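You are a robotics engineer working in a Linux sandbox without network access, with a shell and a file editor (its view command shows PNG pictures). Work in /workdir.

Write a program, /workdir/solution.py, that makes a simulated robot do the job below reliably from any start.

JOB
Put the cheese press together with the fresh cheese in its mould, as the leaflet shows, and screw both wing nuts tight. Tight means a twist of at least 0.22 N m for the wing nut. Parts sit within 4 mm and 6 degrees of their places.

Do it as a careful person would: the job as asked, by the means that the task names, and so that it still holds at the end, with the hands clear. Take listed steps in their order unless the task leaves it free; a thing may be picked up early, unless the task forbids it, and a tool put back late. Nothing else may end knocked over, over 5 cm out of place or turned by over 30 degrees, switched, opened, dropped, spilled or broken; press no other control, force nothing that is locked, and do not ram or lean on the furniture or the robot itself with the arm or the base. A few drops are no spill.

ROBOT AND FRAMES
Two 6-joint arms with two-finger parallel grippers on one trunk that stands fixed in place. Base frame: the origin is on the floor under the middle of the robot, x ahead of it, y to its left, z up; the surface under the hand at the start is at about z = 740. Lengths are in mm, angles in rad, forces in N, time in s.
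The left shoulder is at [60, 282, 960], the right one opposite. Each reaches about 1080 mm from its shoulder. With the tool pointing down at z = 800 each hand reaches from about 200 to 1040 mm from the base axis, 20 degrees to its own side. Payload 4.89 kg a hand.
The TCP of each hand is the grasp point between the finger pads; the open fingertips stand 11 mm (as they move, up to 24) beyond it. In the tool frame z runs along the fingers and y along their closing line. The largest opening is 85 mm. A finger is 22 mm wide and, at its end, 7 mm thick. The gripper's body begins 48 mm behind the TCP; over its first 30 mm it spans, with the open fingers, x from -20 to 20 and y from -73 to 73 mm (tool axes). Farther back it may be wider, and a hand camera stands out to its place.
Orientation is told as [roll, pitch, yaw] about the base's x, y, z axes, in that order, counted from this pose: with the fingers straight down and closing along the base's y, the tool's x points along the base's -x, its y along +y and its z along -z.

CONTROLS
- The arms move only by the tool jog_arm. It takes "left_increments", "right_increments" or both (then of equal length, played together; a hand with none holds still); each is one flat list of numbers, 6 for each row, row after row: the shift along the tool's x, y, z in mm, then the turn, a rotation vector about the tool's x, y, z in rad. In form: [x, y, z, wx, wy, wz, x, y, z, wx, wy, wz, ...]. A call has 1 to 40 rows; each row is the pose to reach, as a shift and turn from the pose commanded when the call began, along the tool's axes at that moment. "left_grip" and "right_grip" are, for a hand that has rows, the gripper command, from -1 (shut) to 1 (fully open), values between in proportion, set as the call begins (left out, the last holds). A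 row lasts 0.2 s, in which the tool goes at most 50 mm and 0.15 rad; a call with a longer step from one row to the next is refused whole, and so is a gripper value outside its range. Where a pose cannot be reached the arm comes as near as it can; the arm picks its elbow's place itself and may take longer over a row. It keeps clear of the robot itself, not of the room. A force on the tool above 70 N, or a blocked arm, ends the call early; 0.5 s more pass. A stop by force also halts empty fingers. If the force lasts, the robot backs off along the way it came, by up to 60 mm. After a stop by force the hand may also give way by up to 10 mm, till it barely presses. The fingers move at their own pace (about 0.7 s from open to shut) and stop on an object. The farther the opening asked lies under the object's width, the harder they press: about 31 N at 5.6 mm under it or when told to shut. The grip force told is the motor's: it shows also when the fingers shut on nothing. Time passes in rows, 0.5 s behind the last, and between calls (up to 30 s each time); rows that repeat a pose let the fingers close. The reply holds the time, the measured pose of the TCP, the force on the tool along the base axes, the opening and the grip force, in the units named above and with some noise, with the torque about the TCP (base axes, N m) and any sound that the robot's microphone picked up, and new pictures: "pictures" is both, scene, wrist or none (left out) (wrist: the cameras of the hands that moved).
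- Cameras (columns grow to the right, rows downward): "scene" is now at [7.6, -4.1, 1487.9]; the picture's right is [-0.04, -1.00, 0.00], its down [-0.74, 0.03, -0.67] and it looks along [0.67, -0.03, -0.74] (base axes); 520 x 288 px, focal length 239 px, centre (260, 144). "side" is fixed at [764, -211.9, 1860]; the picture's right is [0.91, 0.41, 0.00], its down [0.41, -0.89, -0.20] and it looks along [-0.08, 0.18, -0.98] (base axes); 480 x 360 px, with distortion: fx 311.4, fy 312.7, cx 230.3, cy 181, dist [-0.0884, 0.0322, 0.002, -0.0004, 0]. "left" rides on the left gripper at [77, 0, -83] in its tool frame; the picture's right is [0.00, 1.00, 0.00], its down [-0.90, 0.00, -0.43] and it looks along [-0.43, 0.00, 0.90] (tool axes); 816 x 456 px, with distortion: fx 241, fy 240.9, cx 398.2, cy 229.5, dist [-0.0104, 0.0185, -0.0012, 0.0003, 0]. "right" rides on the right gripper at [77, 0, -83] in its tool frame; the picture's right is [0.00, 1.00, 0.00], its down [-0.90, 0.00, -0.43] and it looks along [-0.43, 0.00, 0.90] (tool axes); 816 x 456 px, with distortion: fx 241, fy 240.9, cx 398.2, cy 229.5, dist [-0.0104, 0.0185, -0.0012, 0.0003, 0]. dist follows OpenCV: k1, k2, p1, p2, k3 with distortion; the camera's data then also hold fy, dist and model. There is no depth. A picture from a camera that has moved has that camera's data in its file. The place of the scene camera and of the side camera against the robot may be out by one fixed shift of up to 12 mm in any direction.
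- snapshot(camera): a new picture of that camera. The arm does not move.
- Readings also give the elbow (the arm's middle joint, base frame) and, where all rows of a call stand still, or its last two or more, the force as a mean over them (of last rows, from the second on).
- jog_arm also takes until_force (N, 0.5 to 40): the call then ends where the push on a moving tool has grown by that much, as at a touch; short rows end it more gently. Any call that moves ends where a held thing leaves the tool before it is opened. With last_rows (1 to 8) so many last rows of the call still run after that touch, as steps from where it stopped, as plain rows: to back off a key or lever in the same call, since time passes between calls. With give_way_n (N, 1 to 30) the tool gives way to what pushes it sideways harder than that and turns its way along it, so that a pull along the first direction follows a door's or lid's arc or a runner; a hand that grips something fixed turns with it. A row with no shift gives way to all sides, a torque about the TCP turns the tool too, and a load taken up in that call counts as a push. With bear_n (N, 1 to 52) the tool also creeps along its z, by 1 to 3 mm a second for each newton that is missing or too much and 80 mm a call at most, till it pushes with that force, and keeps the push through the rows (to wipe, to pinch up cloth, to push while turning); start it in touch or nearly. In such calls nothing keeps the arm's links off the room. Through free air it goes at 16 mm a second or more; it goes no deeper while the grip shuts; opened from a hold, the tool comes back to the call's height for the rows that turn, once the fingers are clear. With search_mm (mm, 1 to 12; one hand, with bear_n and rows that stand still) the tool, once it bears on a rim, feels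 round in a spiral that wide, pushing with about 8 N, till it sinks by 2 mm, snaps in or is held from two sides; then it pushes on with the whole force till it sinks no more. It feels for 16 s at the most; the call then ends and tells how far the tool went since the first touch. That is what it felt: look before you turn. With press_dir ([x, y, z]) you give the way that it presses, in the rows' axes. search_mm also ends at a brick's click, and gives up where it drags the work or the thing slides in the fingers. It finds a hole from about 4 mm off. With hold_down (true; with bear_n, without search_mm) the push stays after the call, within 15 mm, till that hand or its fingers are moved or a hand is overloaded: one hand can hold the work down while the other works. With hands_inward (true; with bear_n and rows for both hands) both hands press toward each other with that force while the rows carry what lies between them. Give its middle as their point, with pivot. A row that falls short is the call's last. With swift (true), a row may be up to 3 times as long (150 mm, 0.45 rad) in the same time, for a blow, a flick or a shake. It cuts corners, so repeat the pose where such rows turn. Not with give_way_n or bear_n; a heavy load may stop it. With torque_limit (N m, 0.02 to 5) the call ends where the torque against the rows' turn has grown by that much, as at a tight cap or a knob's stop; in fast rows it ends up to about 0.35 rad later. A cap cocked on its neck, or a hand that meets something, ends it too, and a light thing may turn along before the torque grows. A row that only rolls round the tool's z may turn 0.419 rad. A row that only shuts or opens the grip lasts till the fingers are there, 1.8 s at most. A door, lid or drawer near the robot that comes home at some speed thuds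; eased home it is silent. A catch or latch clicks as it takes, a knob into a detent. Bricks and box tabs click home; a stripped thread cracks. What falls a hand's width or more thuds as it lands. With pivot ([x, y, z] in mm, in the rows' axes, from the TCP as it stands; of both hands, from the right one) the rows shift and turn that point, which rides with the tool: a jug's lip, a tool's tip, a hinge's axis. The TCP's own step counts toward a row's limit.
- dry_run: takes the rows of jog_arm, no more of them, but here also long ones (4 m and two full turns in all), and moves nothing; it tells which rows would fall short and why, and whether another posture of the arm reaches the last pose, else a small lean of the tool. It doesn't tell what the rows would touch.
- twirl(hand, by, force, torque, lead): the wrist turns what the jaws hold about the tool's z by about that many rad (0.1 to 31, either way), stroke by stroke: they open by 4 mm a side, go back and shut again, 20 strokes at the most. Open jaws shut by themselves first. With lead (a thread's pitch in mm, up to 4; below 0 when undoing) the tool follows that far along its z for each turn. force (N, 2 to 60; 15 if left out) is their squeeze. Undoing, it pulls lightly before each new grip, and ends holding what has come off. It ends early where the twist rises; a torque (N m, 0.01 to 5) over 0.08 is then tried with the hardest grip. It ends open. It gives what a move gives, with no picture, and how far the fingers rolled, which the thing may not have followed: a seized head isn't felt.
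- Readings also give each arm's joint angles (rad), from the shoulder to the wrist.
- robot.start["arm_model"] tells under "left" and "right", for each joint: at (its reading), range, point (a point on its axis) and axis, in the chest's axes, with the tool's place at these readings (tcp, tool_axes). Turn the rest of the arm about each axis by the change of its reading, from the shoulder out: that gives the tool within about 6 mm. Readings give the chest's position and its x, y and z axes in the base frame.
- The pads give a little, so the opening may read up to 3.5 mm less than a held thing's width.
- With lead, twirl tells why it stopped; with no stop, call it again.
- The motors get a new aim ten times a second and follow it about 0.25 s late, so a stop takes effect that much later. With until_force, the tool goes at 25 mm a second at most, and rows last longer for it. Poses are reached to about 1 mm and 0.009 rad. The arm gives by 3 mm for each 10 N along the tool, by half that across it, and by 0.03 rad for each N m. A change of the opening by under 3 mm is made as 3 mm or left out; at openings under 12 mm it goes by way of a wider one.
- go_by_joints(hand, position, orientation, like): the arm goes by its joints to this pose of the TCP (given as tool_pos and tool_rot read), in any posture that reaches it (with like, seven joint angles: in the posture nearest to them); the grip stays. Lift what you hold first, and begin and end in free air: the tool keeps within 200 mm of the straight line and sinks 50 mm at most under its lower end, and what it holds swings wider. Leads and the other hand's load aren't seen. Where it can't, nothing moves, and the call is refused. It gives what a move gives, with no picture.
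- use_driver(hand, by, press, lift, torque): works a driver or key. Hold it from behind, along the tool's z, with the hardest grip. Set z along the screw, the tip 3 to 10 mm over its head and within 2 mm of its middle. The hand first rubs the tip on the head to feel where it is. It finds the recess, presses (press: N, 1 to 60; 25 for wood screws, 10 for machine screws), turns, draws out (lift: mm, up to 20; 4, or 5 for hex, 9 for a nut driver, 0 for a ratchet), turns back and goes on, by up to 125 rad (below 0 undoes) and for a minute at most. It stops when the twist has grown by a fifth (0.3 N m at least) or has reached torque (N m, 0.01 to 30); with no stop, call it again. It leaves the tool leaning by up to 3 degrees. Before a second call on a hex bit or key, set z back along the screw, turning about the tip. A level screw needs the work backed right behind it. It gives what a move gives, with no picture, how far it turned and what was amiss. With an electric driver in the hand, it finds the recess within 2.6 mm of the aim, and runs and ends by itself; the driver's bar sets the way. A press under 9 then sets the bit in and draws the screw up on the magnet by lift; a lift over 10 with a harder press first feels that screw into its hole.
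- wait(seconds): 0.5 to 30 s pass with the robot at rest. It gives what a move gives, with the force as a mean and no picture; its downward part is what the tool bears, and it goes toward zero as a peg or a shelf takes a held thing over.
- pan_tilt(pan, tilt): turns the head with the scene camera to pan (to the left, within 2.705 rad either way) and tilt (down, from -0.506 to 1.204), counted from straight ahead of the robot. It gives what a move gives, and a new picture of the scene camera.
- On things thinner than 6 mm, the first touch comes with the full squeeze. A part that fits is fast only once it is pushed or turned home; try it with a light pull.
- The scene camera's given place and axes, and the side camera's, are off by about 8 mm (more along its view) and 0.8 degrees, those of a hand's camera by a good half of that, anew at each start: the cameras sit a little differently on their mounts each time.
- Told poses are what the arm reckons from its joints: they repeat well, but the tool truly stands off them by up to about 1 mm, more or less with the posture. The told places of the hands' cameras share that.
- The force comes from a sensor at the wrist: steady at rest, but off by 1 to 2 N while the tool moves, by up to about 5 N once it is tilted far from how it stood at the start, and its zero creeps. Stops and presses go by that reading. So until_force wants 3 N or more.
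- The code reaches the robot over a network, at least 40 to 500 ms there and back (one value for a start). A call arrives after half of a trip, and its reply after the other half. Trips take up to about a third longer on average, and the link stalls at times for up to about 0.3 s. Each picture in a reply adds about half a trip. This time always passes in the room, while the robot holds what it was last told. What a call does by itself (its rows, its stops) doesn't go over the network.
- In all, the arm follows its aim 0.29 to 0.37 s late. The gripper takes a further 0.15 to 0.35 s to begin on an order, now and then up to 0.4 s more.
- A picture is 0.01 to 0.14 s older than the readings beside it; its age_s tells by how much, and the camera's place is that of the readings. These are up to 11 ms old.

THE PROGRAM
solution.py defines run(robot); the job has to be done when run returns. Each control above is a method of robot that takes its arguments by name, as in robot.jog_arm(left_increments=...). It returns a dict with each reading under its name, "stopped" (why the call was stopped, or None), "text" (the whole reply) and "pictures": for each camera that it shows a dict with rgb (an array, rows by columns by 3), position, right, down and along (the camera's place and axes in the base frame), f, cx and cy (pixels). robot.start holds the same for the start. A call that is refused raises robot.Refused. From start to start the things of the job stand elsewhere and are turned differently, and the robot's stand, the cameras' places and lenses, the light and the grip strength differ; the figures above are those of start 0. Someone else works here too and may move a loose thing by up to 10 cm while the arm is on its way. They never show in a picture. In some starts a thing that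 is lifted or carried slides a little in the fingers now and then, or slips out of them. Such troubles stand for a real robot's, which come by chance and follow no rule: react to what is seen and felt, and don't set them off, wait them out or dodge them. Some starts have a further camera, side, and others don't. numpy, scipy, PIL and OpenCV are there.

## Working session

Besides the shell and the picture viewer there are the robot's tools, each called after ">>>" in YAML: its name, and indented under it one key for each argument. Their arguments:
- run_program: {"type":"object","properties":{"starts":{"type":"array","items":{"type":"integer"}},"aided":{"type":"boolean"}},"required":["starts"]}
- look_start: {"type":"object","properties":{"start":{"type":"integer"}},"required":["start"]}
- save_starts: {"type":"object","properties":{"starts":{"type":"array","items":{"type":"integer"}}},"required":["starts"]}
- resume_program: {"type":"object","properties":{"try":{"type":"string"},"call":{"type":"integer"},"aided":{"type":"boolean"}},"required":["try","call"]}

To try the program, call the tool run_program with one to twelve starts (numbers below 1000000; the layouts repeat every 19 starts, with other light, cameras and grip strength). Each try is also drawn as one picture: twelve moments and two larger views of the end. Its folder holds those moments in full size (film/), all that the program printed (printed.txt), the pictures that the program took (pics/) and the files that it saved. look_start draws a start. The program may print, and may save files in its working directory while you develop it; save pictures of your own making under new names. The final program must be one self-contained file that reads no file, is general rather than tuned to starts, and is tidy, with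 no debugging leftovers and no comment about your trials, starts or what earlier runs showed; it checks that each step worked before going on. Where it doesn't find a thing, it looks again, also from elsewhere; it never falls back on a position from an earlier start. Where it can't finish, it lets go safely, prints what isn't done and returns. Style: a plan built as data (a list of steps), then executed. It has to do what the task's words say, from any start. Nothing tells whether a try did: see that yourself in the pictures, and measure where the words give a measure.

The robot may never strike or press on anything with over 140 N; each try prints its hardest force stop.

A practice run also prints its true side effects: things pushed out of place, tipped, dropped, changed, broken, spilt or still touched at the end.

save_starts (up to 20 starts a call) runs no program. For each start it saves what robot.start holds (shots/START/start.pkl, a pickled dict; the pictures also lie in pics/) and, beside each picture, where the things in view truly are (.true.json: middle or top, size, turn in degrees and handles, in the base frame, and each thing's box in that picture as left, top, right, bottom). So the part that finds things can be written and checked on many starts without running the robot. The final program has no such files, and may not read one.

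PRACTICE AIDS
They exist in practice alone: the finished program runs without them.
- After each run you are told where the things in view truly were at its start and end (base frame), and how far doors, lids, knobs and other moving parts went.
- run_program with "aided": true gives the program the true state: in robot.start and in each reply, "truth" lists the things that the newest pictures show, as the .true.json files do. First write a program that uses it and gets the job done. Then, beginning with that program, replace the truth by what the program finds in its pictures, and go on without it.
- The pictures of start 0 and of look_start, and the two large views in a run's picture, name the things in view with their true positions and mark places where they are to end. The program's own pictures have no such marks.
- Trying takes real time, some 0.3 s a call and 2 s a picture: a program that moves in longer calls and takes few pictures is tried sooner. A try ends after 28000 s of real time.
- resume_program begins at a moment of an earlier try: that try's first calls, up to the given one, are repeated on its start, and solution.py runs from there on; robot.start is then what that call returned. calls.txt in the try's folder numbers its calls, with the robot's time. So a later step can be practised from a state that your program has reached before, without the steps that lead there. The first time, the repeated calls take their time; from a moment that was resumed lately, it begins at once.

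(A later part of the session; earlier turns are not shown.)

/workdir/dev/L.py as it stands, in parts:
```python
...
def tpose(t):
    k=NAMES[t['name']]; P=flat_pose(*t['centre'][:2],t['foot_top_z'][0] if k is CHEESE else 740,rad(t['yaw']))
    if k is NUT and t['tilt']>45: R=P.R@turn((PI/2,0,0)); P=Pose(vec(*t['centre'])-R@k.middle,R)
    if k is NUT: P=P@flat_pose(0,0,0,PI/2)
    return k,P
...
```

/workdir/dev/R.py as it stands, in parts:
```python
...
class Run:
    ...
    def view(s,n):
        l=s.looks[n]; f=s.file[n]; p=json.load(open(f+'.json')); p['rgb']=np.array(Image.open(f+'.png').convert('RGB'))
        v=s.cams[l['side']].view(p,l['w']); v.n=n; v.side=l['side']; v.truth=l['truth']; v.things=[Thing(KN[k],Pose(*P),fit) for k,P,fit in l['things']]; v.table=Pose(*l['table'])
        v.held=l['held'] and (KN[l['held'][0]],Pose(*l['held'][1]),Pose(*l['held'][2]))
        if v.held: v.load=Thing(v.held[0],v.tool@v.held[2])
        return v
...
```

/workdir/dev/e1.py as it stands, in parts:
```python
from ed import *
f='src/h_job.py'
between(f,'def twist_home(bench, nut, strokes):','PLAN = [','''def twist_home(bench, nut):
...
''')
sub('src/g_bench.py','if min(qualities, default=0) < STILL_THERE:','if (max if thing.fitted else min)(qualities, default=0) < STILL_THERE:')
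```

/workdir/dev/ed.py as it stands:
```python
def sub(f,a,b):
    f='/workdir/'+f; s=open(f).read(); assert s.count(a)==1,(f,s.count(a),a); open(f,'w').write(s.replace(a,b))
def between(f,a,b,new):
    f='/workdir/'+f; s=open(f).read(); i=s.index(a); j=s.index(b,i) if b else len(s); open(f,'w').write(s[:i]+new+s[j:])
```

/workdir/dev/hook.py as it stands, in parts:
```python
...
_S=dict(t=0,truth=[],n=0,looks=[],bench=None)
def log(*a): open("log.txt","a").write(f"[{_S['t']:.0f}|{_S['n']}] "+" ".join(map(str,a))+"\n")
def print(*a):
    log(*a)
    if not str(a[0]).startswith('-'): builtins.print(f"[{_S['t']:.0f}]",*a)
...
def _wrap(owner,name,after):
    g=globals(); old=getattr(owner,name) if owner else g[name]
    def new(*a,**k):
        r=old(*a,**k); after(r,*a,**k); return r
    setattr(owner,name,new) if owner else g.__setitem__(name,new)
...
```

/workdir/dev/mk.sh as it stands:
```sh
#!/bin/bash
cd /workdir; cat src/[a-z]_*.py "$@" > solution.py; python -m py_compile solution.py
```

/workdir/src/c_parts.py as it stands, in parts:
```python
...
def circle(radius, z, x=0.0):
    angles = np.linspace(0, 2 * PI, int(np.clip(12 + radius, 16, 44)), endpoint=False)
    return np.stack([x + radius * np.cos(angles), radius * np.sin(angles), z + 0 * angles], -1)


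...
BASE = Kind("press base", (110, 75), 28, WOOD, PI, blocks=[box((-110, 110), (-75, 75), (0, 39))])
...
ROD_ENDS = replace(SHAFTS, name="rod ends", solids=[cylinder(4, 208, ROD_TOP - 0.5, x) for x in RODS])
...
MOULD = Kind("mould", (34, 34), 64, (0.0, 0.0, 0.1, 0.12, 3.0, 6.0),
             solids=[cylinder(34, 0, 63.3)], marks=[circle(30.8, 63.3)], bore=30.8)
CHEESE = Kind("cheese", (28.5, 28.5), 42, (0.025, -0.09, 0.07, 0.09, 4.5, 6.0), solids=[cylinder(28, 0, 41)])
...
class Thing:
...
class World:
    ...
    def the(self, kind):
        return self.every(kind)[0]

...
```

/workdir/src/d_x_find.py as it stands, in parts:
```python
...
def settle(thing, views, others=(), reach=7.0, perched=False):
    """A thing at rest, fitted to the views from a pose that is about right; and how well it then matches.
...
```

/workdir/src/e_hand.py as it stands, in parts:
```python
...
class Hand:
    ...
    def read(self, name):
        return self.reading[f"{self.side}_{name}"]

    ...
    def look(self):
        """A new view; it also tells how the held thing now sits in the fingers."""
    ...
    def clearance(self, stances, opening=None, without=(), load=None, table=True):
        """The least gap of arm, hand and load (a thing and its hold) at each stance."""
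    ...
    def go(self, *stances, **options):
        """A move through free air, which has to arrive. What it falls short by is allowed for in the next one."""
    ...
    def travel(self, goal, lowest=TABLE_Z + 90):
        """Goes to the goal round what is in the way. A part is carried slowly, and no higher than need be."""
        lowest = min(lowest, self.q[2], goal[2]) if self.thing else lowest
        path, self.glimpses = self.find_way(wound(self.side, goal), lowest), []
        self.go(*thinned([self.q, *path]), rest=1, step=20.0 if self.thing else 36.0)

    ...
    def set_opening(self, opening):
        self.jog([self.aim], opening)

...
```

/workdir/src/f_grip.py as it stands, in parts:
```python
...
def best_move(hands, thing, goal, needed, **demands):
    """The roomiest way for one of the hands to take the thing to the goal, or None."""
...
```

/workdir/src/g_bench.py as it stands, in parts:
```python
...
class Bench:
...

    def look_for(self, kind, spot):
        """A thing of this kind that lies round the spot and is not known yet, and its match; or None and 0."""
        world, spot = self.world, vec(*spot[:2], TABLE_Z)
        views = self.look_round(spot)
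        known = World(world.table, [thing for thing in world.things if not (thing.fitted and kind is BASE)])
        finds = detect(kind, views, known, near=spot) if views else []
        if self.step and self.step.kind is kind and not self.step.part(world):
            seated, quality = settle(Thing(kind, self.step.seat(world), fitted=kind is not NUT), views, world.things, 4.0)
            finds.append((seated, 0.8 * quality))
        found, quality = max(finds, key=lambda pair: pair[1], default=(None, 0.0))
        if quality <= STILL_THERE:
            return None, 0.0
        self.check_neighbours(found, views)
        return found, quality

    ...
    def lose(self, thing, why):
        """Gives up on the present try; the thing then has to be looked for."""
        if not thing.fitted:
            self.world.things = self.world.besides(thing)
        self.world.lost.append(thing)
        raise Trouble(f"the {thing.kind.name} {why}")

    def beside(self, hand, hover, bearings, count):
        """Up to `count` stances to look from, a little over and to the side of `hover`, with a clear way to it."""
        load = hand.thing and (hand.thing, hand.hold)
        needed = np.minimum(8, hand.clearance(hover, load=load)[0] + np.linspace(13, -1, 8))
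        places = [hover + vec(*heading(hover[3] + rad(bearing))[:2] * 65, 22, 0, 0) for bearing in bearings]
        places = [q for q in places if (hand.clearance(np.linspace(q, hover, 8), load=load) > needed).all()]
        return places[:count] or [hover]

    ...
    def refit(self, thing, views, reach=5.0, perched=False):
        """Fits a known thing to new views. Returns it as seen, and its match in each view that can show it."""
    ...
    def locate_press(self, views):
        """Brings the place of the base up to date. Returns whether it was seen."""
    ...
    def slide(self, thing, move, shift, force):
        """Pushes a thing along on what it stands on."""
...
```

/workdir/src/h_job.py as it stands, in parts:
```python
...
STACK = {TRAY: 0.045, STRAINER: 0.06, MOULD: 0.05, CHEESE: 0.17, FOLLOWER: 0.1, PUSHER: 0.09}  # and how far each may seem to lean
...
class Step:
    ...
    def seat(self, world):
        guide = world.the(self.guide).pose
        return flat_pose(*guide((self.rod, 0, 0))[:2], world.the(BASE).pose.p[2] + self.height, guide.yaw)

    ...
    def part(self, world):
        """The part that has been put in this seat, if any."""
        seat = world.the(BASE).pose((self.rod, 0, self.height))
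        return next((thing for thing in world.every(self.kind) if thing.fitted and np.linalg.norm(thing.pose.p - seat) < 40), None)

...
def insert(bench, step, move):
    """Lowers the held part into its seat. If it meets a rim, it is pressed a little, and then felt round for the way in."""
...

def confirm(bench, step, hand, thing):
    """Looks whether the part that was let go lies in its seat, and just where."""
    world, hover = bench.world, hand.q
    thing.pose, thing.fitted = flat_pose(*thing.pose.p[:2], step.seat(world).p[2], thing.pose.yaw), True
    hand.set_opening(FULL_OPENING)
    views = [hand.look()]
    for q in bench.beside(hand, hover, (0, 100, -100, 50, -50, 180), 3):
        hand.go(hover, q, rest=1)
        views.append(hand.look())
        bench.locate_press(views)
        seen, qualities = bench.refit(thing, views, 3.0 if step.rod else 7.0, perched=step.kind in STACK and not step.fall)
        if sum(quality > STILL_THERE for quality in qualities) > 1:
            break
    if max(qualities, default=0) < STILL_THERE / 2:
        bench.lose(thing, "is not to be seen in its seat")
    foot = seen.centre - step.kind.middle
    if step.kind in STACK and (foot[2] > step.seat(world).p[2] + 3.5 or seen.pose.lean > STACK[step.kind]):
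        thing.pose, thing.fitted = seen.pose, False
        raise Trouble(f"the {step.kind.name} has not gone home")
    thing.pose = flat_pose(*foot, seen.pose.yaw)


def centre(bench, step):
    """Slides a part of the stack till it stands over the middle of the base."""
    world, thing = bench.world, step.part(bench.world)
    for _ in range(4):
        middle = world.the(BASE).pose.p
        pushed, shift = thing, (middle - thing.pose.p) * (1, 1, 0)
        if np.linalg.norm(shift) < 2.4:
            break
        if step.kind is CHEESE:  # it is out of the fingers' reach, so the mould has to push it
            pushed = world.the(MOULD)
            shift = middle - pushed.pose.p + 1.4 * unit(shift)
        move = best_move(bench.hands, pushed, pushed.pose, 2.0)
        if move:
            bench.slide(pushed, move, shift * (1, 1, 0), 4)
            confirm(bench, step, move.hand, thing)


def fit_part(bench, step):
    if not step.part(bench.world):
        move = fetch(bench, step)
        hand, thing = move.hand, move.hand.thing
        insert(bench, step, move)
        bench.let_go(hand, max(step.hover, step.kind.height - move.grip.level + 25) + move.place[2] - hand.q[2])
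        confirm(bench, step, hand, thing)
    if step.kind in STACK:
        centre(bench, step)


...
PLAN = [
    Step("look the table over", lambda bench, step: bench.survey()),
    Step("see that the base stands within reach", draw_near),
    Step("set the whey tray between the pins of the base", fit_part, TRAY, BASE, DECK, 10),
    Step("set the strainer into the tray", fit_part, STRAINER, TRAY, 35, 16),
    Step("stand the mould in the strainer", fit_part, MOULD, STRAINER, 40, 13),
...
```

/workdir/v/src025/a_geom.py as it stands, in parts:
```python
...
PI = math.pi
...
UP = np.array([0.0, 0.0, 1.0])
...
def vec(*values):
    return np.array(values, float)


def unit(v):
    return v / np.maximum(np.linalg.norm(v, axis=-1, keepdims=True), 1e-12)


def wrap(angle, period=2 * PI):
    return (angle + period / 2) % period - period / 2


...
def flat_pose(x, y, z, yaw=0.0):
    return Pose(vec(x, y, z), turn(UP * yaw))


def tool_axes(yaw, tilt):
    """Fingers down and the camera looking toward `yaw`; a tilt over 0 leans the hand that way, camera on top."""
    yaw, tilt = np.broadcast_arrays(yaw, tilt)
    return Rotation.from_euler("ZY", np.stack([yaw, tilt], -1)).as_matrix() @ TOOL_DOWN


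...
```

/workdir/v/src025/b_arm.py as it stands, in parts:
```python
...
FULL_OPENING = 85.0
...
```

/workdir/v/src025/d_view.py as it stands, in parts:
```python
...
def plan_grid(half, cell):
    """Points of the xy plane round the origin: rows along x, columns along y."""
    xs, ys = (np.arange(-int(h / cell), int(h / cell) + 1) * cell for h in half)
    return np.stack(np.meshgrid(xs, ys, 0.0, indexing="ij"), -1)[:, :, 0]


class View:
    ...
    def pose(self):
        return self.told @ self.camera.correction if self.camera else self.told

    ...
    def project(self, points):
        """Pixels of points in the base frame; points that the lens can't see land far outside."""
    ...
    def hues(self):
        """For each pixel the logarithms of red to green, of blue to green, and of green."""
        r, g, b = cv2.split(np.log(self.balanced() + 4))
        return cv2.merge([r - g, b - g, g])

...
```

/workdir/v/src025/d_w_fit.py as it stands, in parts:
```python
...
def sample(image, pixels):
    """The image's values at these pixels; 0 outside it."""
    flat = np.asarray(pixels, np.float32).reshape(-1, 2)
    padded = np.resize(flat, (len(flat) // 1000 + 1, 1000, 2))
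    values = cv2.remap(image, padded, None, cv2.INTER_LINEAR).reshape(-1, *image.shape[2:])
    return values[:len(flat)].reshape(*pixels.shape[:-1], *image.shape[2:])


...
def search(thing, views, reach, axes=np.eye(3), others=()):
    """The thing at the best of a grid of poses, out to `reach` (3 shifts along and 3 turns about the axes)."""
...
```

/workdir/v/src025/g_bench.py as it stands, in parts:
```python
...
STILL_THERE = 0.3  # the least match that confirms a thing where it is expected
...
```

```bash
cd /workdir/dev && cat > s23.py <<'E'
from R import *
ims=[]
for name,ns in (('029_start117',(130,132)),('029_start109',(176,178)),('029_start127',None),('029_start112',None)):
    r=Run(name)
    if ns is None:
        L=open(r.d+'/log.txt').read().split('\n'); import re
        n=int(re.search(r'\|(\d+)\]',[l for l in L if 'refit cheese' in l][1])[1]); ns=[k for k in r.looks if k<=n][-2:]
    for n in ns:
        v=r.view(n); t=Thing(*tpose([x for x in v.truth if x['name']=='fresh cheese'][0])); c=v.project(t.pose(UP*42)[None])[0] if hasattr(v,'project') else None
        c=np.ravel(c)[:2].astype(int); im=v.rgb[max(0,c[1]-75):c[1]+75,c[0]-75:c[0]+75,::-1]; ims.append(cv2.resize(im,(420,420),interpolation=cv2.INTER_CUBIC))
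cv2.imwrite('../v/a.png',np.vstack([np.hstack(ims[0::2]),np.hstack(ims[1::2])]))
E
python s23.py; cat ../src/d_w_fit.py; grep -n "seated cheese\|refit cheese\|hunted\|trouble" ../runs/029_start127/log.txt | head -8 | cut -c1-170
```

```text
# ---------------------------------------------------------------- fitting a part's shape to pictures

def sample(image, pixels):
    """The image's values at these pixels; 0 outside it."""
    flat = np.asarray(pixels, np.float32).reshape(-1, 2)
    padded = np.resize(flat, (len(flat) // 1000 + 1, 1000, 2))
    values = cv2.remap(image, padded, None, cv2.INTER_LINEAR).reshape(-1, *image.shape[2:])
    return values[:len(flat)].reshape(*pixels.shape[:-1], *image.shape[2:])


def likeness(kind, hues):
    """From 0 to 1: how well these hues (see View.hues) suit the kind's colour."""
    red, blue, red_spread, blue_spread, darkest, brightest = kind.colour
    light = np.minimum(hues[..., 2] - darkest, brightest - hues[..., 2])
    off = ((hues[..., 0] - red) / red_spread) ** 2 + ((hues[..., 1] - blue) / blue_spread) ** 2
    return (1 / (1 + off * off) * (light / 0.25 + 1).clip(0, 1)).astype(np.float32)


class Outline:
    """Points along the edges of a thing that a view should show, with the way across each edge in the picture."""

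    def __init__(self, thing, view, others=(), spacing=2.5):
        kind, pose = thing.kind, thing.pose
        self.view, self.image, eye = view, view.gaps_closed if kind is SPRING else view, pose.inv(view.pose.p)
        edges = [(m, np.roll(m, -1, 0), np.zeros(len(m))) for m in kind.marks if eye[2] > m[0, 2]]
        for solid in kind.solids:
            a, b = (((eye - solid.starts) * face).sum(1) > 0 for face in (solid.face_a, solid.face_b))
            shown = (a != b) | (a & solid.sharp)
            outward = np.sign(np.cross(solid.starts - eye, solid.ends - eye) @ (eye - solid.corners.mean(0)))
            edges.append((solid.starts[shown], solid.ends[shown], (outward * (a != b))[shown]))
        starts, ends, outward = (np.concatenate(column) for column in zip(*edges))
        lengths = np.linalg.norm(np.cross(unit(starts - eye), unit(ends - eye)), axis=1) * view.focal[0] + 1e-6
        along = np.interp(np.arange(spacing / 2, lengths.sum(), spacing), np.r_[0, lengths.cumsum()], np.arange(len(lengths) + 1))
        edge = along.astype(int)
        points = starts[edge] + (ends - starts)[edge] * (along - edge)[:, None]
        shown = ~np.any([solid.hides(points, eye) for solid in kind.solids], 0)
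        self.expected = int(shown.sum())
        pixels = view.project(pose(points))
        shown &= sample(view.unhidden, pixels) > 0
        for other in (*others, view.load):
            if other and other.may_hide(thing, view.pose.p):
                shown[shown] = ~other.kind.hides(other.pose.inv(pose(points[shown])), other.pose.inv(view.pose.p))
        edge, self.points, self.pixels = edge[shown], pose(points[shown]), pixels[shown]
        way = unit(view.project(self.points + unit(ends - starts)[edge] @ pose.R.T) - self.pixels)
        self.rim = outward[edge] != 0
        if len(kind.solids) > 1:  # where one piece stands before another, the edge is not part of the rim
            beyond = points[shown] + 60 * unit(points[shown] - eye)
            self.rim &= ~np.any([solid.hides(beyond, eye) for solid in kind.solids], 0)
        self.across = way[:, ::-1] * (1, -1) * np.where(outward[edge] < 0, 1, -1)[:, None]

    def shifts(self, frame):
        """How far the pixels move for each mm along and each rad about the frame's axes: (points, 2, 6)."""
        steps = [axis for axis in frame.R.T] + [np.cross(axis, self.points - frame.p) for axis in frame.R.T]
        return np.stack([(self.view.project(self.points + 0.01 * step) - self.pixels) * 100 for step in steps], -1)

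    def contrast(self, pixels):
        """The colour gradient across the edges, and along them, at pixels of shape (..., points, 2)."""
        xx, xy, yy = np.moveaxis(sample(self.image.slopes, pixels), -1, 0)
        x, y = self.across.T
        across = (x * x * xx + 2 * x * y * xy + y * y * yy).clip(0)
        return np.sqrt(across), np.sqrt((xx + yy - across).clip(0))

    def evidence(self, kind, pixels):
        """For each point how much it looks like an edge, and how well the colours inside and outside of it suit."""
        across, along = self.contrast(pixels)
        inside, outside = (likeness(kind, sample(self.image.hues, pixels + self.across * d)) for d in (-2.0, 2.5))
        return (across - along) / (across + along + 3), np.where(self.rim, inside, 0), np.where(self.rim, outside, 0)


def nudged(pose, frame, step):
    """The pose after a shift along and a turn about the frame's axes."""
    return frame @ Pose(step[:3], turn(step[3:])) @ frame.inv @ pose


def outlines(thing, views, others, spacing=2.5):
    found = (Outline(thing, view, others, spacing) for view in views)
    return [outline for outline in found if len(outline.points) >= max(8, 0.2 * outline.expected)]


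def search(thing, views, reach, axes=np.eye(3), others=()):
    """The thing at the best of a grid of poses, out to `reach` (3 shifts along and 3 turns about the axes)."""
    frame = Pose(thing.centre, axes)
    lines = outlines(thing, views, others, max(3.0, min(thing.kind.half) / 5))
    if not lines:
        return thing
    shifts = [line.shifts(frame) for line in lines]
    pixels_moved = np.sqrt((np.concatenate(shifts) ** 2).sum(1).mean(0)) * reach
    cell = max(1.3, (np.prod(2 * pixels_moved[pixels_moved > 1]) / 1500) ** (1 / max(1, (pixels_moved > 1).sum())))
    grid = np.array(list(itertools.product(*(np.linspace(-r, r, 2 * int(n) + 1) if n >= 1 else [0.0]
                                             for r, n in zip(reach, pixels_moved / cell + 0.5)))))
    score = 0
    for line, shift in zip(lines, shifts):
        edge, inside, outside = line.evidence(thing.kind, line.pixels + np.einsum("pij,gj->gpi", shift, grid))
        score += (edge + 0.5 * (inside - outside)).sum(1)
    return replace(thing, pose=nudged(thing.pose, frame, grid[np.argmax(score)]))


def refine(thing, views, doubt, axes=np.eye(3), others=(), prior=None):
    """The thing with its edges drawn onto those of the pictures; `doubt` is how far off its prior pose may be."""
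    free, prior = np.flatnonzero(doubt), prior or thing.pose
    for width in (3.0, 2.0, 1.5, 1.5):
        frame = Pose(thing.centre, axes)
        rows, misses, weights = [], [], []
        for line in outlines(thing, views, others):
            offsets = np.arange(-width - 0.5, width + 0.51, 0.5)
            strength = line.contrast(line.pixels + offsets[:, None, None] * line.across)[0]
            peaks = (strength[1:-1] >= strength[:-2]) & (strength[1:-1] > strength[2:])
            best = (peaks * strength[1:-1] / (1 + (offsets[1:-1, None] / width) ** 2)).argmax(0) + 1
            a, b, c = (np.take_along_axis(strength, best[None] + k, 0)[0] for k in (-1, 0, 1))
            misses.append(offsets[best] + (0.25 * (c - a) / np.maximum(2 * b - a - c, 1e-6)).clip(-0.25, 0.25))
            weights.append(peaks.any(0) * b * b / (b * b + 25) / (1 + len(b) / 60))
            rows.append(np.einsum("pi,pij->pj", line.across, line.shifts(frame))[:, free])
        if not rows:
            break
        rows, misses, weights = (np.concatenate(x) for x in (rows, misses, weights))
        back = np.r_[prior(thing.kind.middle) - frame.p, rotvec(prior.R @ thing.pose.R.T)].reshape(2, 3) @ axes
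        pull, step = np.diag(np.asarray(doubt, float)[free] ** -2), np.zeros(6)
        for _ in range(5):
            w = weights / (1 + ((misses - rows @ step[free]) / (0.35 * width)) ** 2)
            step[free] = np.linalg.solve((rows.T * w) @ rows + pull, (rows.T * w) @ misses + pull @ back.ravel()[free])
        thing = replace(thing, pose=nudged(thing.pose, frame, step))
    return thing


def match(thing, views, others=()):
    """From 0 to about 1: how well the pictures bear the thing out. None if they can't show it."""
    lines = outlines(thing, views, others)
    if not lines:
        return None
    edge, inside, outside = (np.concatenate(x) for x in zip(*(line.evidence(thing.kind, line.pixels) for line in lines)))
    rim = np.concatenate([line.rim for line in lines])
    if rim.sum() < 5:
        return None
    in_shade = thing.kind is CHEESE and thing.fitted
    return max(0.0, edge[rim].mean()) * math.sqrt(0.5 if in_shade else max(0.0, (inside - outside / 2)[rim].mean())) / 0.7
40:[225|109]   refit cheese shift [ 1.2  0.5 -2.2] q [1.03, 1.04] err [ 1.3 -0.1 -2.8] tilt 19.8/18
50:[264|132]   refit cheese shift [ 3.5 -1.4  0. ] q [] err [-0.7 -0.2 -1.9] tilt 0.0/0
51:[264|132]   trouble: the cheese is not to be seen in its seat
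56:[308|155]   refit cheese shift [ 3.1 -5.4 -0.4] q [0.55, 0.6] err [ 0.4  0.2 -2.1] tilt 0.0/0
57:[308|155]   seated cheese off [ 3.3 -2.9] z 39.6 
62:[332|170]   refit cheese shift [-1.6  2.6 -0.4] q [0.58, 0.61] err [-0.4  0.2 -2.3] tilt 0.0/0
63:[332|170]   seated cheese off [ 1.7 -0.3] z 39.6 
188:[827|419]   trouble: it has slipped out of the fingers
```

View /workdir/v/a.png

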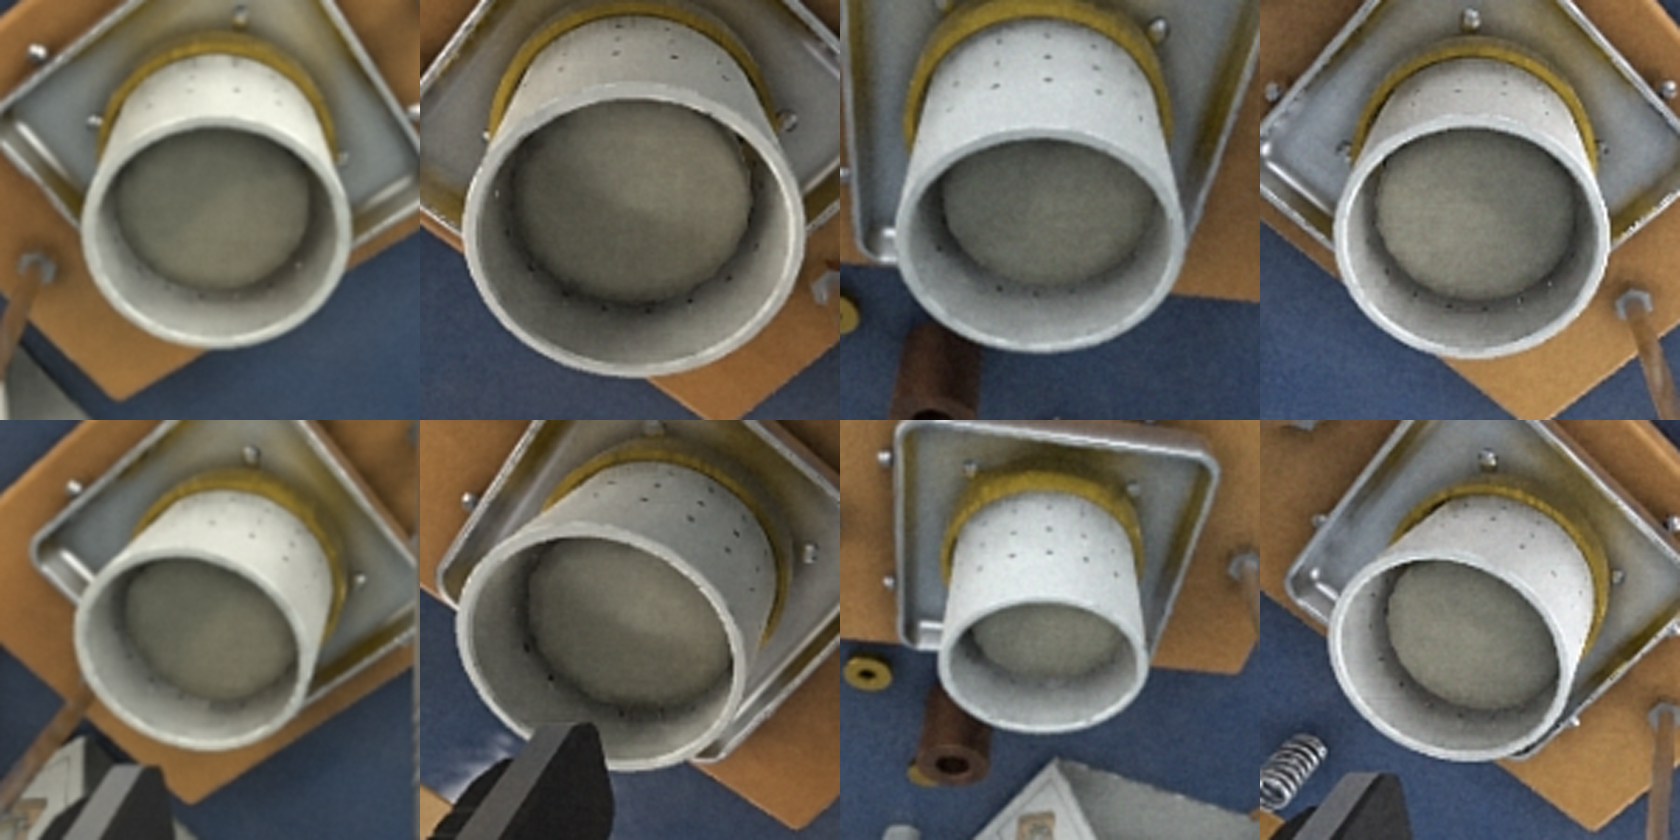

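```bash
cd /workdir && python - <<'E'
import sys,re; sys.path.insert(0,'/workdir/dev')
from ed import *
sub('src/g_bench.py',"""    def look_for(self, kind, spot):""",'''    def look_down(self, hand, point):
        """A view from straight over the point, from as near as the hand gets."""
        stances = np.array([(*(point - tool_axes(yaw, 0) @ hand.camera.mount.p)[:2], point[2] + height, yaw, 0)
                            for height in range(45, 190, 20) for yaw in np.arange(12) * PI / 6])
        cost = stances[:, 2] + 12 * np.abs(wrap(stances[:, 3] - hand.q[3]))
        for q in stances[np.argsort(cost)][hand.clearance(stances[np.argsort(cost)]) > 12][:1]:
            hand.travel(q)
        return hand.look()

    def look_for(self, kind, spot):''')
between('src/h_job.py','def centre(','def fit_part(','''def centre(bench, step):
    """Slides a part of the stack till it stands over the middle of the base."""
    world, thing = bench.world, step.part(bench.world)
    for _ in range(4):
        middle = world.the(BASE).pose.p
        pushed = world.the(MOULD) if step.kind is CHEESE else thing  # the cheese is out of the fingers' reach
        offsets = (np.array([thing.pose.p, pushed.pose.p]) - middle) * (1, 1, 0)
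        move = best_move(bench.hands, pushed, pushed.pose, 2.0)
        if np.linalg.norm(offsets, axis=1).max() < 2.2 or np.linalg.norm(offsets.mean(0)) < 0.8 or not move:
            break
        bench.slide(pushed, move, -offsets.mean(0) - 0.5 * unit(offsets.mean(0)), 4)
        confirm(bench, step, move.hand, thing)


''')
sub('src/h_job.py',"""    views = [hand.look()]
    for q in bench.beside(hand, hover, (0, 100, -100, 50, -50, 180), 3):
        hand.go(hover, q, rest=1)
        views.append(hand.look())
        bench.locate_press(views)
        seen, qualities = bench.refit(thing, views, 3.0 if step.rod else 7.0, perched=step.kind in STACK and not step.fall)
        if sum(quality > STILL_THERE for quality in qualities) > 1:
            break
""","""    views = [hand.look()]
    for q in bench.beside(hand, hover, (0, 100, -100, 50, -50, 180), 3):
        hand.go(hover, q, rest=1)
        views.append(hand.look())
        if step.kind is CHEESE:
            mould = world.the(MOULD)
            views.append(bench.look_down(hand, mould.pose(UP * MOULD.height)))
            mould.pose = bench.refit(mould, views, 3.0)[0].pose
        bench.locate_press(views)
        seen, qualities = bench.refit(thing, views, 3.0 if step.rod else 7.0, perched=step.kind in STACK and not step.fall)
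        if sum(quality > STILL_THERE for quality in qualities) > 1 or step.kind is CHEESE:
            break
""")
E
grep -n "def tool_axes" -A8 src/a_geom.py; grep -n "def unit" -A4 src/a_geom.py
```

```text
89:def tool_axes(yaw, tilt):
90-    """Fingers down and the camera looking toward `yaw`; a tilt over 0 leans the hand that way, camera on top."""
91-    yaw, tilt = np.broadcast_arrays(yaw, tilt)
92-    return Rotation.from_euler("ZY", np.stack([yaw, tilt], -1)).as_matrix() @ TOOL_DOWN
93-
94-
95-def tool_pose(q):
96-    """The pose of a stance q = (x, y, z, yaw, tilt)."""
97-    return Pose(np.array(q[:3], float), tool_axes(q[3], q[4]))
37:def unit(v):
38-    return v / np.maximum(np.linalg.norm(v, axis=-1, keepdims=True), 1e-12)
39-
40-
41-def wrap(angle, period=2 * PI):
```

```bash
cd /workdir && python - <<'E'
import sys,re; sys.path.insert(0,'/workdir/dev')
from ed import *
between('src/h_job.py','def confirm(','''    if max(qualities, default=0) < STILL_THERE / 2:
        bench.lose(thing, "is not to be seen''','''def more_views(bench, step, hand):
    """Ever more views of a part that has just been let go."""
    hover, views = hand.q, [hand.look()]
    if step.kind is CHEESE:  # the mould's wall hides much of it from the side
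        yield views + [bench.look_down(hand, bench.world.the(MOULD).pose(UP * MOULD.height))]
        return
    for q in bench.beside(hand, hover, (0, 100, -100, 50, -50, 180), 3):
        hand.go(hover, q, rest=1)
        views.append(hand.look())
        yield views


def confirm(bench, step, hand, thing):
    """Looks whether the part that was let go lies in its seat, and just where."""
    world = bench.world
    thing.pose, thing.fitted = flat_pose(*thing.pose.p[:2], step.seat(world).p[2], thing.pose.yaw), True
    hand.set_opening(FULL_OPENING)
    for views in more_views(bench, step, hand):
        bench.locate_press(views)
        if step.kind is CHEESE:
            world.the(MOULD).pose = bench.refit(world.the(MOULD), views, 3.0)[0].pose
            thing.pose = world.the(MOULD).pose
        seen, qualities = bench.refit(thing, views, 7.0 if step.kind in STACK and not step.fall else 3.0, perched=step.kind in STACK and not step.fall)
        if sum(quality > STILL_THERE for quality in qualities) > 1:
            break
''')
sub('src/h_job.py',"""        seen, qualities = bench.refit(thing, views, 7.0 if step.kind in STACK and not step.fall else 3.0, perched=step.kind in STACK and not step.fall)
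""","""        seen, qualities = bench.refit(thing, views, 3.0 if step.rod or step.fall else 7.0, perched=step.kind in STACK and not step.fall)
""")
E
cat > dev/x5.py <<'E'

# ======== development only: stops after the follower
del PLAN[7:]
def _rel(r,b,step,*a):
    T={t['name']:np.array(t['centre']) for t in _S['truth']}; B=T.get('cheese press base'); W=b.world
    if step.kind is CHEESE and B is not None: log('  REL true',*[(T[k]-B)[:2] for k in ('mould strainer','cheese mould','fresh cheese') if k in T],'seen',*[(W.the(k).pose.p-W.the(BASE).pose.p)[:2] for k in (MOULD,CHEESE)])
_wrap(None,'confirm',_rel)
E
dev/mk.sh dev/hook.py dev/x5.py
```

```text
(no output)
```

>>> run_program:
  starts: [109,117,127,103]
  aided: true

```text
start 109: the program ran to its end; ended at 400 s after 203 calls; force stops 0; side effects: none; picture: runs/030_start109/film.png
truly, at the start (base frame, mm): cheese press base middle [658.0, 27.0, 858.0], turned -87.0 degrees; whey tray middle [501.0, -17.0, 750.0], turned 95.0 degrees; mould strainer middle [503.0, 402.0, 749.0], turned -1.0 degrees; cheese mould middle [648.0, 388.0, 772.0], turned -84.0 degrees; fresh cheese middle [820.0, 294.0, 761.0], turned -142.0 degrees; press follower middle [755.0, 424.0, 757.0], turned -142.0 degrees; pusher block middle [506.0, 149.0, 763.0], turned 38.0 degrees; press bar middle [504.0, -204.0, 749.0], turned -92.0 degrees; spring spacer middle [592.0, -214.0, 747.0], turned -142.0 degrees; press spring middle [655.0, -122.0, 759.0], turned -46.0 degrees; brass collar middle [660.0, -293.0, 744.0], turned 78.0 degrees; spring spacer middle [773.0, -48.0, 747.0], turned 111.0 degrees; press spring middle [551.0, -406.0, 759.0], turned 30.0 degrees; brass collar middle [441.0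, -213.0, 744.0], turned 74.0 degrees; wing nut middle [516.0, -466.0, 749.0], turned 84.0 degrees; wing nut middle [607.0, -377.0, 749.0], turned -95.0 degrees
truly, at the end (base frame, mm): cheese press base middle [658.0, 27.0, 858.0], turned -87.0 degrees; whey tray middle [657.0, 28.0, 781.0], turned 93.0 degrees; mould strainer middle [658.0, 28.0, 784.0], turned -2.0 degrees; cheese mould middle [657.0, 27.0, 812.0], turned -100.0 degrees; fresh cheese middle [658.0, 26.0, 801.0], turned -143.0 degrees; press follower middle [657.0, 26.0, 839.0], turned -157.0 degrees; pusher block middle [506.0, 149.0, 763.0], turned 38.0 degrees; press bar middle [504.0, -204.0, 749.0], turned -92.0 degrees; spring spacer middle [592.0, -214.0, 747.0], turned -142.0 degrees; press spring middle [655.0, -122.0, 759.0], turned -46.0 degrees; brass collar middle [660.0, -293.0, 744.0], turned 78.0 degrees; spring spacer middle [773.0, -48.0, 747.0], turned 111.0 degrees; press spring middle [551.0, -406.0, 759.0], turned 30.0 degrees; brass collar middle [441.0, -213.0, 744.0], turned 74.0 degrees; wing nut middle [516.0, -466.0, 749.0], turned 84.0 degrees; wing nut middle [607.0, -377.0, 749.0], turned -95.0 degrees
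[400] The press is put together and both wing nuts are tight.

start 117: the program ran to its end; ended at 367 s after 187 calls; force stops 0; side effects: none; picture: runs/030_start117/film.png
truly, at the start (base frame, mm): cheese press base middle [651.0, 33.0, 858.0], turned -84.0 degrees; whey tray middle [556.0, 285.0, 750.0], turned 67.0 degrees; mould strainer middle [534.0, 438.0, 749.0], turned -177.0 degrees; cheese mould middle [834.0, 292.0, 772.0], turned -24.0 degrees; fresh cheese middle [804.0, -33.0, 761.0], turned -129.0 degrees; press follower middle [720.0, 389.0, 757.0], turned -16.0 degrees; pusher block middle [591.0, -242.0, 763.0], turned 70.0 degrees; press bar middle [496.0, -245.0, 749.0], turned -91.0 degrees; spring spacer middle [494.0, -427.0, 747.0], turned 19.0 degrees; press spring middle [567.0, -384.0, 759.0], turned 10.0 degrees; brass collar middle [489.0, -37.0, 744.0], turned -152.0 degrees; spring spacer middle [642.0, -312.0, 747.0], turned 152.0 degrees; press spring middle [568.0, -439.0, 759.0], turned 41.0 degrees; brass collar middle [571.0, -338.0, 744.0], turned 78.0 degrees; wing nut middle [578.0, -169.0, 749.0], turned 173.0 degrees; wing nut middle [647.0, -168.0, 749.0], turned -134.0 degrees
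truly, at the end (base frame, mm): cheese press base middle [651.0, 33.0, 858.0], turned -84.0 degrees; whey tray middle [650.0, 32.0, 781.0], turned 6.0 degrees; mould strainer middle [652.0, 33.0, 784.0], turned -178.0 degrees; cheese mould middle [652.0, 32.0, 812.0], turned 21.0 degrees; fresh cheese middle [650.0, 34.0, 801.0], turned -112.0 degrees; press follower middle [651.0, 32.0, 839.0], turned -16.0 degrees; pusher block middle [591.0, -242.0, 763.0], turned 70.0 degrees; press bar middle [496.0, -245.0, 749.0], turned -91.0 degrees; spring spacer middle [494.0, -427.0, 747.0], turned 19.0 degrees; press spring middle [567.0, -384.0, 759.0], turned 10.0 degrees; brass collar middle [489.0, -37.0, 744.0], turned -152.0 degrees; spring spacer middle [642.0, -312.0, 747.0], turned 152.0 degrees; press spring middle [568.0, -439.0, 759.0], turned 41.0 degrees; brass collar middle [571.0, -338.0, 744.0], turned 78.0 degrees; wing nut middle [578.0, -169.0, 749.0], turned 173.0 degrees; wing nut middle [647.0, -168.0, 749.0], turned -134.0 degrees
[366] The press is put together and both wing nuts are tight.

start 127: the program ran to its end; ended at 451 s after 238 calls; force stops 0; side effects: none; picture: runs/030_start127/film.png
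truly, at the start (base frame, mm): cheese press base middle [586.0, 59.0, 858.0], turned 22.0 degrees; whey tray middle [547.0, 250.0, 750.0], turned -89.0 degrees; mould strainer middle [505.0, 434.0, 749.0], turned 34.0 degrees; cheese mould middle [623.0, 401.0, 772.0], turned -93.0 degrees; fresh cheese middle [812.0, 285.0, 768.0], turned -77.0 degrees; press follower middle [754.0, 387.0, 757.0], turned -86.0 degrees; pusher block middle [617.0, -92.0, 763.0], turned 175.0 degrees; press bar middle [470.0, -201.0, 749.0], turned -91.0 degrees; spring spacer middle [590.0, -426.0, 747.0], turned -14.0 degrees; press spring middle [837.0, -48.0, 759.0], turned -67.0 degrees; brass collar middle [560.0, -88.0, 744.0], turned -154.0 degrees; spring spacer middle [646.0, -261.0, 747.0], turned 29.0 degrees; press spring middle [537.0, -265.0, 759.0], turned 136.0 degrees; brass collar middle [628.0, -165.0, 744.0], turned 109.0 degrees; wing nut middle [529.0, -325.0, 749.0], turned 21.0 degrees; wing nut middle [491.0, -464.0, 749.0], turned 61.0 degrees
truly, at the end (base frame, mm): cheese press base middle [586.0, 59.0, 858.0], turned 22.0 degrees; whey tray middle [585.0, 59.0, 781.0], turned -68.0 degrees; mould strainer middle [585.0, 59.0, 784.0], turned 33.0 degrees; cheese mould middle [586.0, 59.0, 812.0], turned -94.0 degrees; fresh cheese middle [587.0, 60.0, 801.0], turned -133.0 degrees; press follower middle [585.0, 59.0, 839.0], turned -86.0 degrees; pusher block middle [617.0, -92.0, 763.0], turned 175.0 degrees; press bar middle [470.0, -201.0, 749.0], turned -91.0 degrees; spring spacer middle [590.0, -426.0, 747.0], turned -14.0 degrees; press spring middle [837.0, -48.0, 759.0], turned -67.0 degrees; brass collar middle [560.0, -88.0, 744.0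], turned -154.0 degrees; spring spacer middle [646.0, -261.0, 747.0], turned 29.0 degrees; press spring middle [537.0, -265.0, 759.0], turned 136.0 degrees; brass collar middle [628.0, -165.0, 744.0], turned 109.0 degrees; wing nut middle [529.0, -325.0, 749.0], turned 21.0 degrees; wing nut middle [491.0, -464.0, 749.0], turned 61.0 degrees
[113]   trouble: it has slipped out of the fingers
[451] The press is put together and both wing nuts are tight.

start 103: the program ran to its end; ended at 392 s after 187 calls; force stops 0; side effects: none; picture: runs/030_start103/film.png
truly, at the start (base frame, mm): cheese press base middle [738.0, -36.0, 858.0], turned 94.0 degrees; whey tray middle [530.0, -38.0, 750.0], turned -77.0 degrees; mould strainer middle [586.0, 315.0, 749.0], turned -76.0 degrees; cheese mould middle [736.0, 350.0, 772.0], turned -170.0 degrees; fresh cheese middle [589.0, 82.0, 761.0], turned 158.0 degrees; press follower middle [524.0, 195.0, 757.0], turned -26.0 degrees; pusher block middle [553.0, -513.0, 763.0], turned -141.0 degrees; press bar middle [490.0, -330.0, 749.0], turned 95.0 degrees; spring spacer middle [656.0, -316.0, 747.0], turned -59.0 degrees; press spring middle [567.0, -153.0, 759.0], turned -74.0 degrees; brass collar middle [487.0, -522.0, 744.0], turned -46.0 degrees; spring spacer middle [598.0, -263.0, 747.0], turned -174.0 degrees; press spring middle [645.0, -368.0, 759.0], turned -86.0 degrees; brass collar middle [590.0, -321.0, 744.0], turned -69.0 degrees; wing nut middle [627.0, -570.0, 749.0], turned -2.0 degrees; wing nut middle [570.0, -206.0, 749.0], turned -108.0 degrees
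truly, at the end (base frame, mm): cheese press base middle [738.0, -36.0, 858.0], turned 94.0 degrees; whey tray middle [738.0, -36.0, 781.0], turned -85.0 degrees; mould strainer middle [739.0, -36.0, 784.0], turned -76.0 degrees; cheese mould middle [739.0, -37.0, 812.0], turned -170.0 degrees; fresh cheese middle [738.0, -35.0, 801.0], turned 159.0 degrees; press follower middle [738.0, -36.0, 839.0], turned -26.0 degrees; pusher block middle [553.0, -513.0, 763.0], turned -141.0 degrees; press bar middle [490.0, -330.0, 749.0], turned 95.0 degrees; spring spacer middle [656.0, -316.0, 747.0], turned -59.0 degrees; press spring middle [567.0, -153.0, 759.0], turned -74.0 degrees; brass collar middle [487.0, -522.0, 744.0], turned -46.0 degrees; spring spacer middle [598.0, -263.0, 747.0], turned -174.0 degrees; press spring middle [645.0, -368.0, 759.0], turned -86.0 degrees; brass collar middle [590.0, -321.0, 744.0], turned -69.0 degrees; wing nut middle [627.0, -570.0, 749.0], turned -2.0 degrees; wing nut middle [570.0, -206.0, 749.0], turned -108.0 degrees
[392] The press is put together and both wing nuts are tight.
```

```bash
cd /workdir && for d in runs/030_*; do echo $d; grep -h "REL\|trouble\|Error" -B2 $d/log.txt | grep "REL\|refit cheese\|trouble\|Error" | cut -c1-150; done
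```

```text
runs/030_start103
[305|145]   refit cheese shift [-0.9  0.6  0.4] q [0.47, 0.22] err [-0.6  0.   0.7] tilt 0.0/0
[305|145]   REL true [1. 1.] [0. 1.] [0. 2.] seen [-0.4  1.4] [-1.3  2. ]
[332|160]   refit cheese shift [-0.3  2.2 -0.6] q [0.56, 0.43] err [ 0.3 -0.8 -0.7] tilt 0.0/0
[332|160]   REL true [1. 0.] [ 1. -1.] [0. 1.] seen [ 0.4 -1.2] [0.1 1. ]
runs/030_start109
[295|146]   refit cheese shift [-0.2 -3.7 -0.7] q [0.65, 0.45] err [ 0.3  0.7 -2.1] tilt 0.0/0
[295|146]   REL true [-1.  0.] [-1. -1.] [-1. -4.] seen [-0.9 -0.5] [-1.1 -4.2]
[319|161]   refit cheese shift [-0.5 -3.4 -0.6] q [0.62, 0.44] err [-0.3  0.3 -2.3] tilt 0.0/0
[319|161]   REL true [-1.  1.] [0. 2.] [ 0. -1.] seen [-0.3  1.8] [-0.8 -1.6]
runs/030_start117
[280|144]   refit cheese shift [-2.4  1.1 -0.9] q [0.55, 0.53] err [-0.9  0.7  0.7] tilt 0.0/0
[280|144]   REL true [-2.  1.] [-3.  1.] [-5.  2.] seen [-2.3  1.2] [-4.8  2.4]
[312|160]   refit cheese shift [-1.9  1.8 -0.6] q [0.64, 0.52] err [-0.2 -0.   0.2] tilt 0.0/0
[312|160]   REL true [1. 0.] [ 1. -1.] [-1.  0.] seen [ 1.3 -0.7] [-0.5  1.1]
runs/030_start127
[113|44]   trouble: it has slipped out of the fingers
[330|167]   refit cheese shift [ 1.9  1.9 -0.3] q [0.61, 0.39] err [ 0.4  0.  -0.6] tilt 0.0/0
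[330|167]   REL true [ 0. -1.] [0. 0.] [2. 1.] seen [-0.3  0.4] [1.6 2.3]
[356|182]   refit cheese shift [ 2.8 -1.8 -0.4] q [0.4, 0.39] err [ 0.3 -2.5 -1.2] tilt 0.0/0
[356|182]   REL true [-1. -1.] [-2. -2.] [0. 0.] seen [-2.3 -1.4] [ 0.6 -3.2]
[378|197]   refit cheese shift [ 0.   0.1 -0.4] q [0.47, 0.33] err [-2.2  0.  -0.9] tilt 0.0/0
[378|197]   REL true [-2.  0.] [-2.  1.] [0. 2.] seen [-1.9  1.6] [-1.9  1.7]
[401|212]   refit cheese shift [ 0.  -1.4  1. ] q [0.43, 0.43] err [-1.8 -1.9  0.9] tilt 0.0/0
[401|212]   REL true [-1.  0.] [0. 0.] [1. 1.] seen [-0.4 -0. ] [-0.4 -1.4]
```

```bash
cd /workdir/dev && cat > s24.py <<'E'
from R import *
ims=[]
for name,ns in (('030_start127',(167,182,197,212)),('030_start109',(146,161)),('030_start117',(144,)),('030_start103',(145,))):
    r=Run(name)
    for n in ns:
        v=r.view(n); t=Thing(*tpose([x for x in v.truth if x['name']=='fresh cheese'][0])); c=np.ravel(v.project(t.pose(UP*42)[None])).astype(int); im=v.rgb[max(0,c[1]-70):c[1]+70,c[0]-80:c[0]+80,::-1]; ims.append(cv2.resize(im,(400,350),interpolation=cv2.INTER_CUBIC)); print(n,v.pose.p-t.centre)
cv2.imwrite('../v/a.png',np.vstack([np.hstack(ims[:4]),np.hstack(ims[4:])]))
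E
python s24.py
```

```text
167 [  1.7   -3.69 169.67]
182 [ -4.7    4.26 168.67]
197 [ -5.33   5.34 168.95]
212 [ -4.3    4.86 168.94]
146 [  5.28   8.72 157.88]
161 [  6.04   7.2  158.19]
144 [  1.38   0.23 174.36]
145 [  0.72  -2.22 163.37]
```

View /workdir/v/a.png

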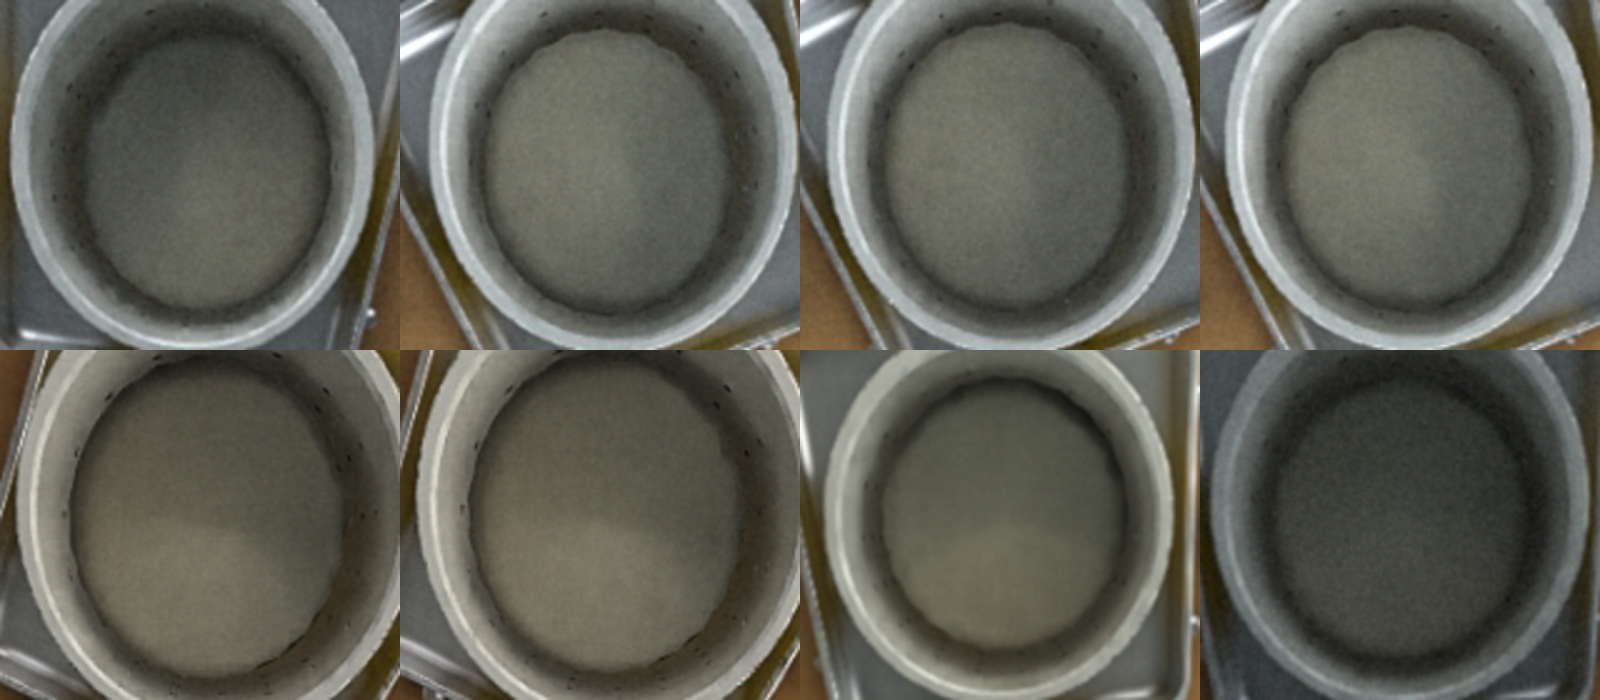

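```bash
cd /workdir/dev && grep -n "def plan_grid" -A5 ../src/*.py && cat > s25.py <<'E'
from R import *
C=[]
for name,ns in (('030_start127',(167,182,197,212)),('030_start109',(146,161)),('030_start117',(144,160)),('030_start103',(145,160))):
    r=Run(name)
    for n in ns:
        v=r.view(n); V=[r.view(k) for k in r.looks if k<=n][-2:]; T={x['name']:np.array(x['centre']) for x in v.truth}
        m=[t for t in v.things if t.kind is MOULD][0]; m=settle(m,V,[t for t in v.things if t is not m and t.kind is not ROD_ENDS],3.)[0]
        C.append((v,m,(T['fresh cheese']-T['cheese mould'])[:2]))
shifts=plan_grid(vec(4,4),0.4).reshape(-1,3)
for z in (41,):
  for r0,r1 in ((25.5,27.5),(26,28),(26.5,28.5),(27,29),(27.5,29.5),(26,29),(27,30)):
    for c in (.06,.15):
        E=[];S=[]
        for v,m,tr in C:
            a,b=(sample(v.hues[...,2],v.project((m.pose.p+shifts[:,None]+circle(r,z)).reshape(-1,3))).reshape(len(shifts),-1) for r in (r0,r1))
            s=np.tanh((a-b)/c).mean(1); E.append(shifts[s.argmax()][:2]-tr); S.append(s.max())
        E=np.linalg.norm(E,axis=1); print(r0,r1,c,E.round(1),f'{np.sqrt((E**2).mean()):.2f} score {min(S):.2f} {np.mean(S):.2f}')
E
python s25.py
```

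```text
../src/d_view.py:11:def plan_grid(half, cell):
../src/d_view.py-12-    """Points of the xy plane round the origin: rows along x, columns along y."""
../src/d_view.py-13-    xs, ys = (np.arange(-int(h / cell), int(h / cell) + 1) * cell for h in half)
../src/d_view.py-14-    return np.stack(np.meshgrid(xs, ys, 0.0, indexing="ij"), -1)[:, :, 0]
../src/d_view.py-15-
../src/d_view.py-16-Traceback (most recent call last):
  File "/workdir/dev/s25.py", line 16, in <module>
    s=np.tanh((a-b)/c).mean(1); E.append(shifts[s.argmax()][:2]-tr); S.append(s.max())
               ~^~
ValueError: operands could not be broadcast together with shapes (441,37) (441,39) 
```

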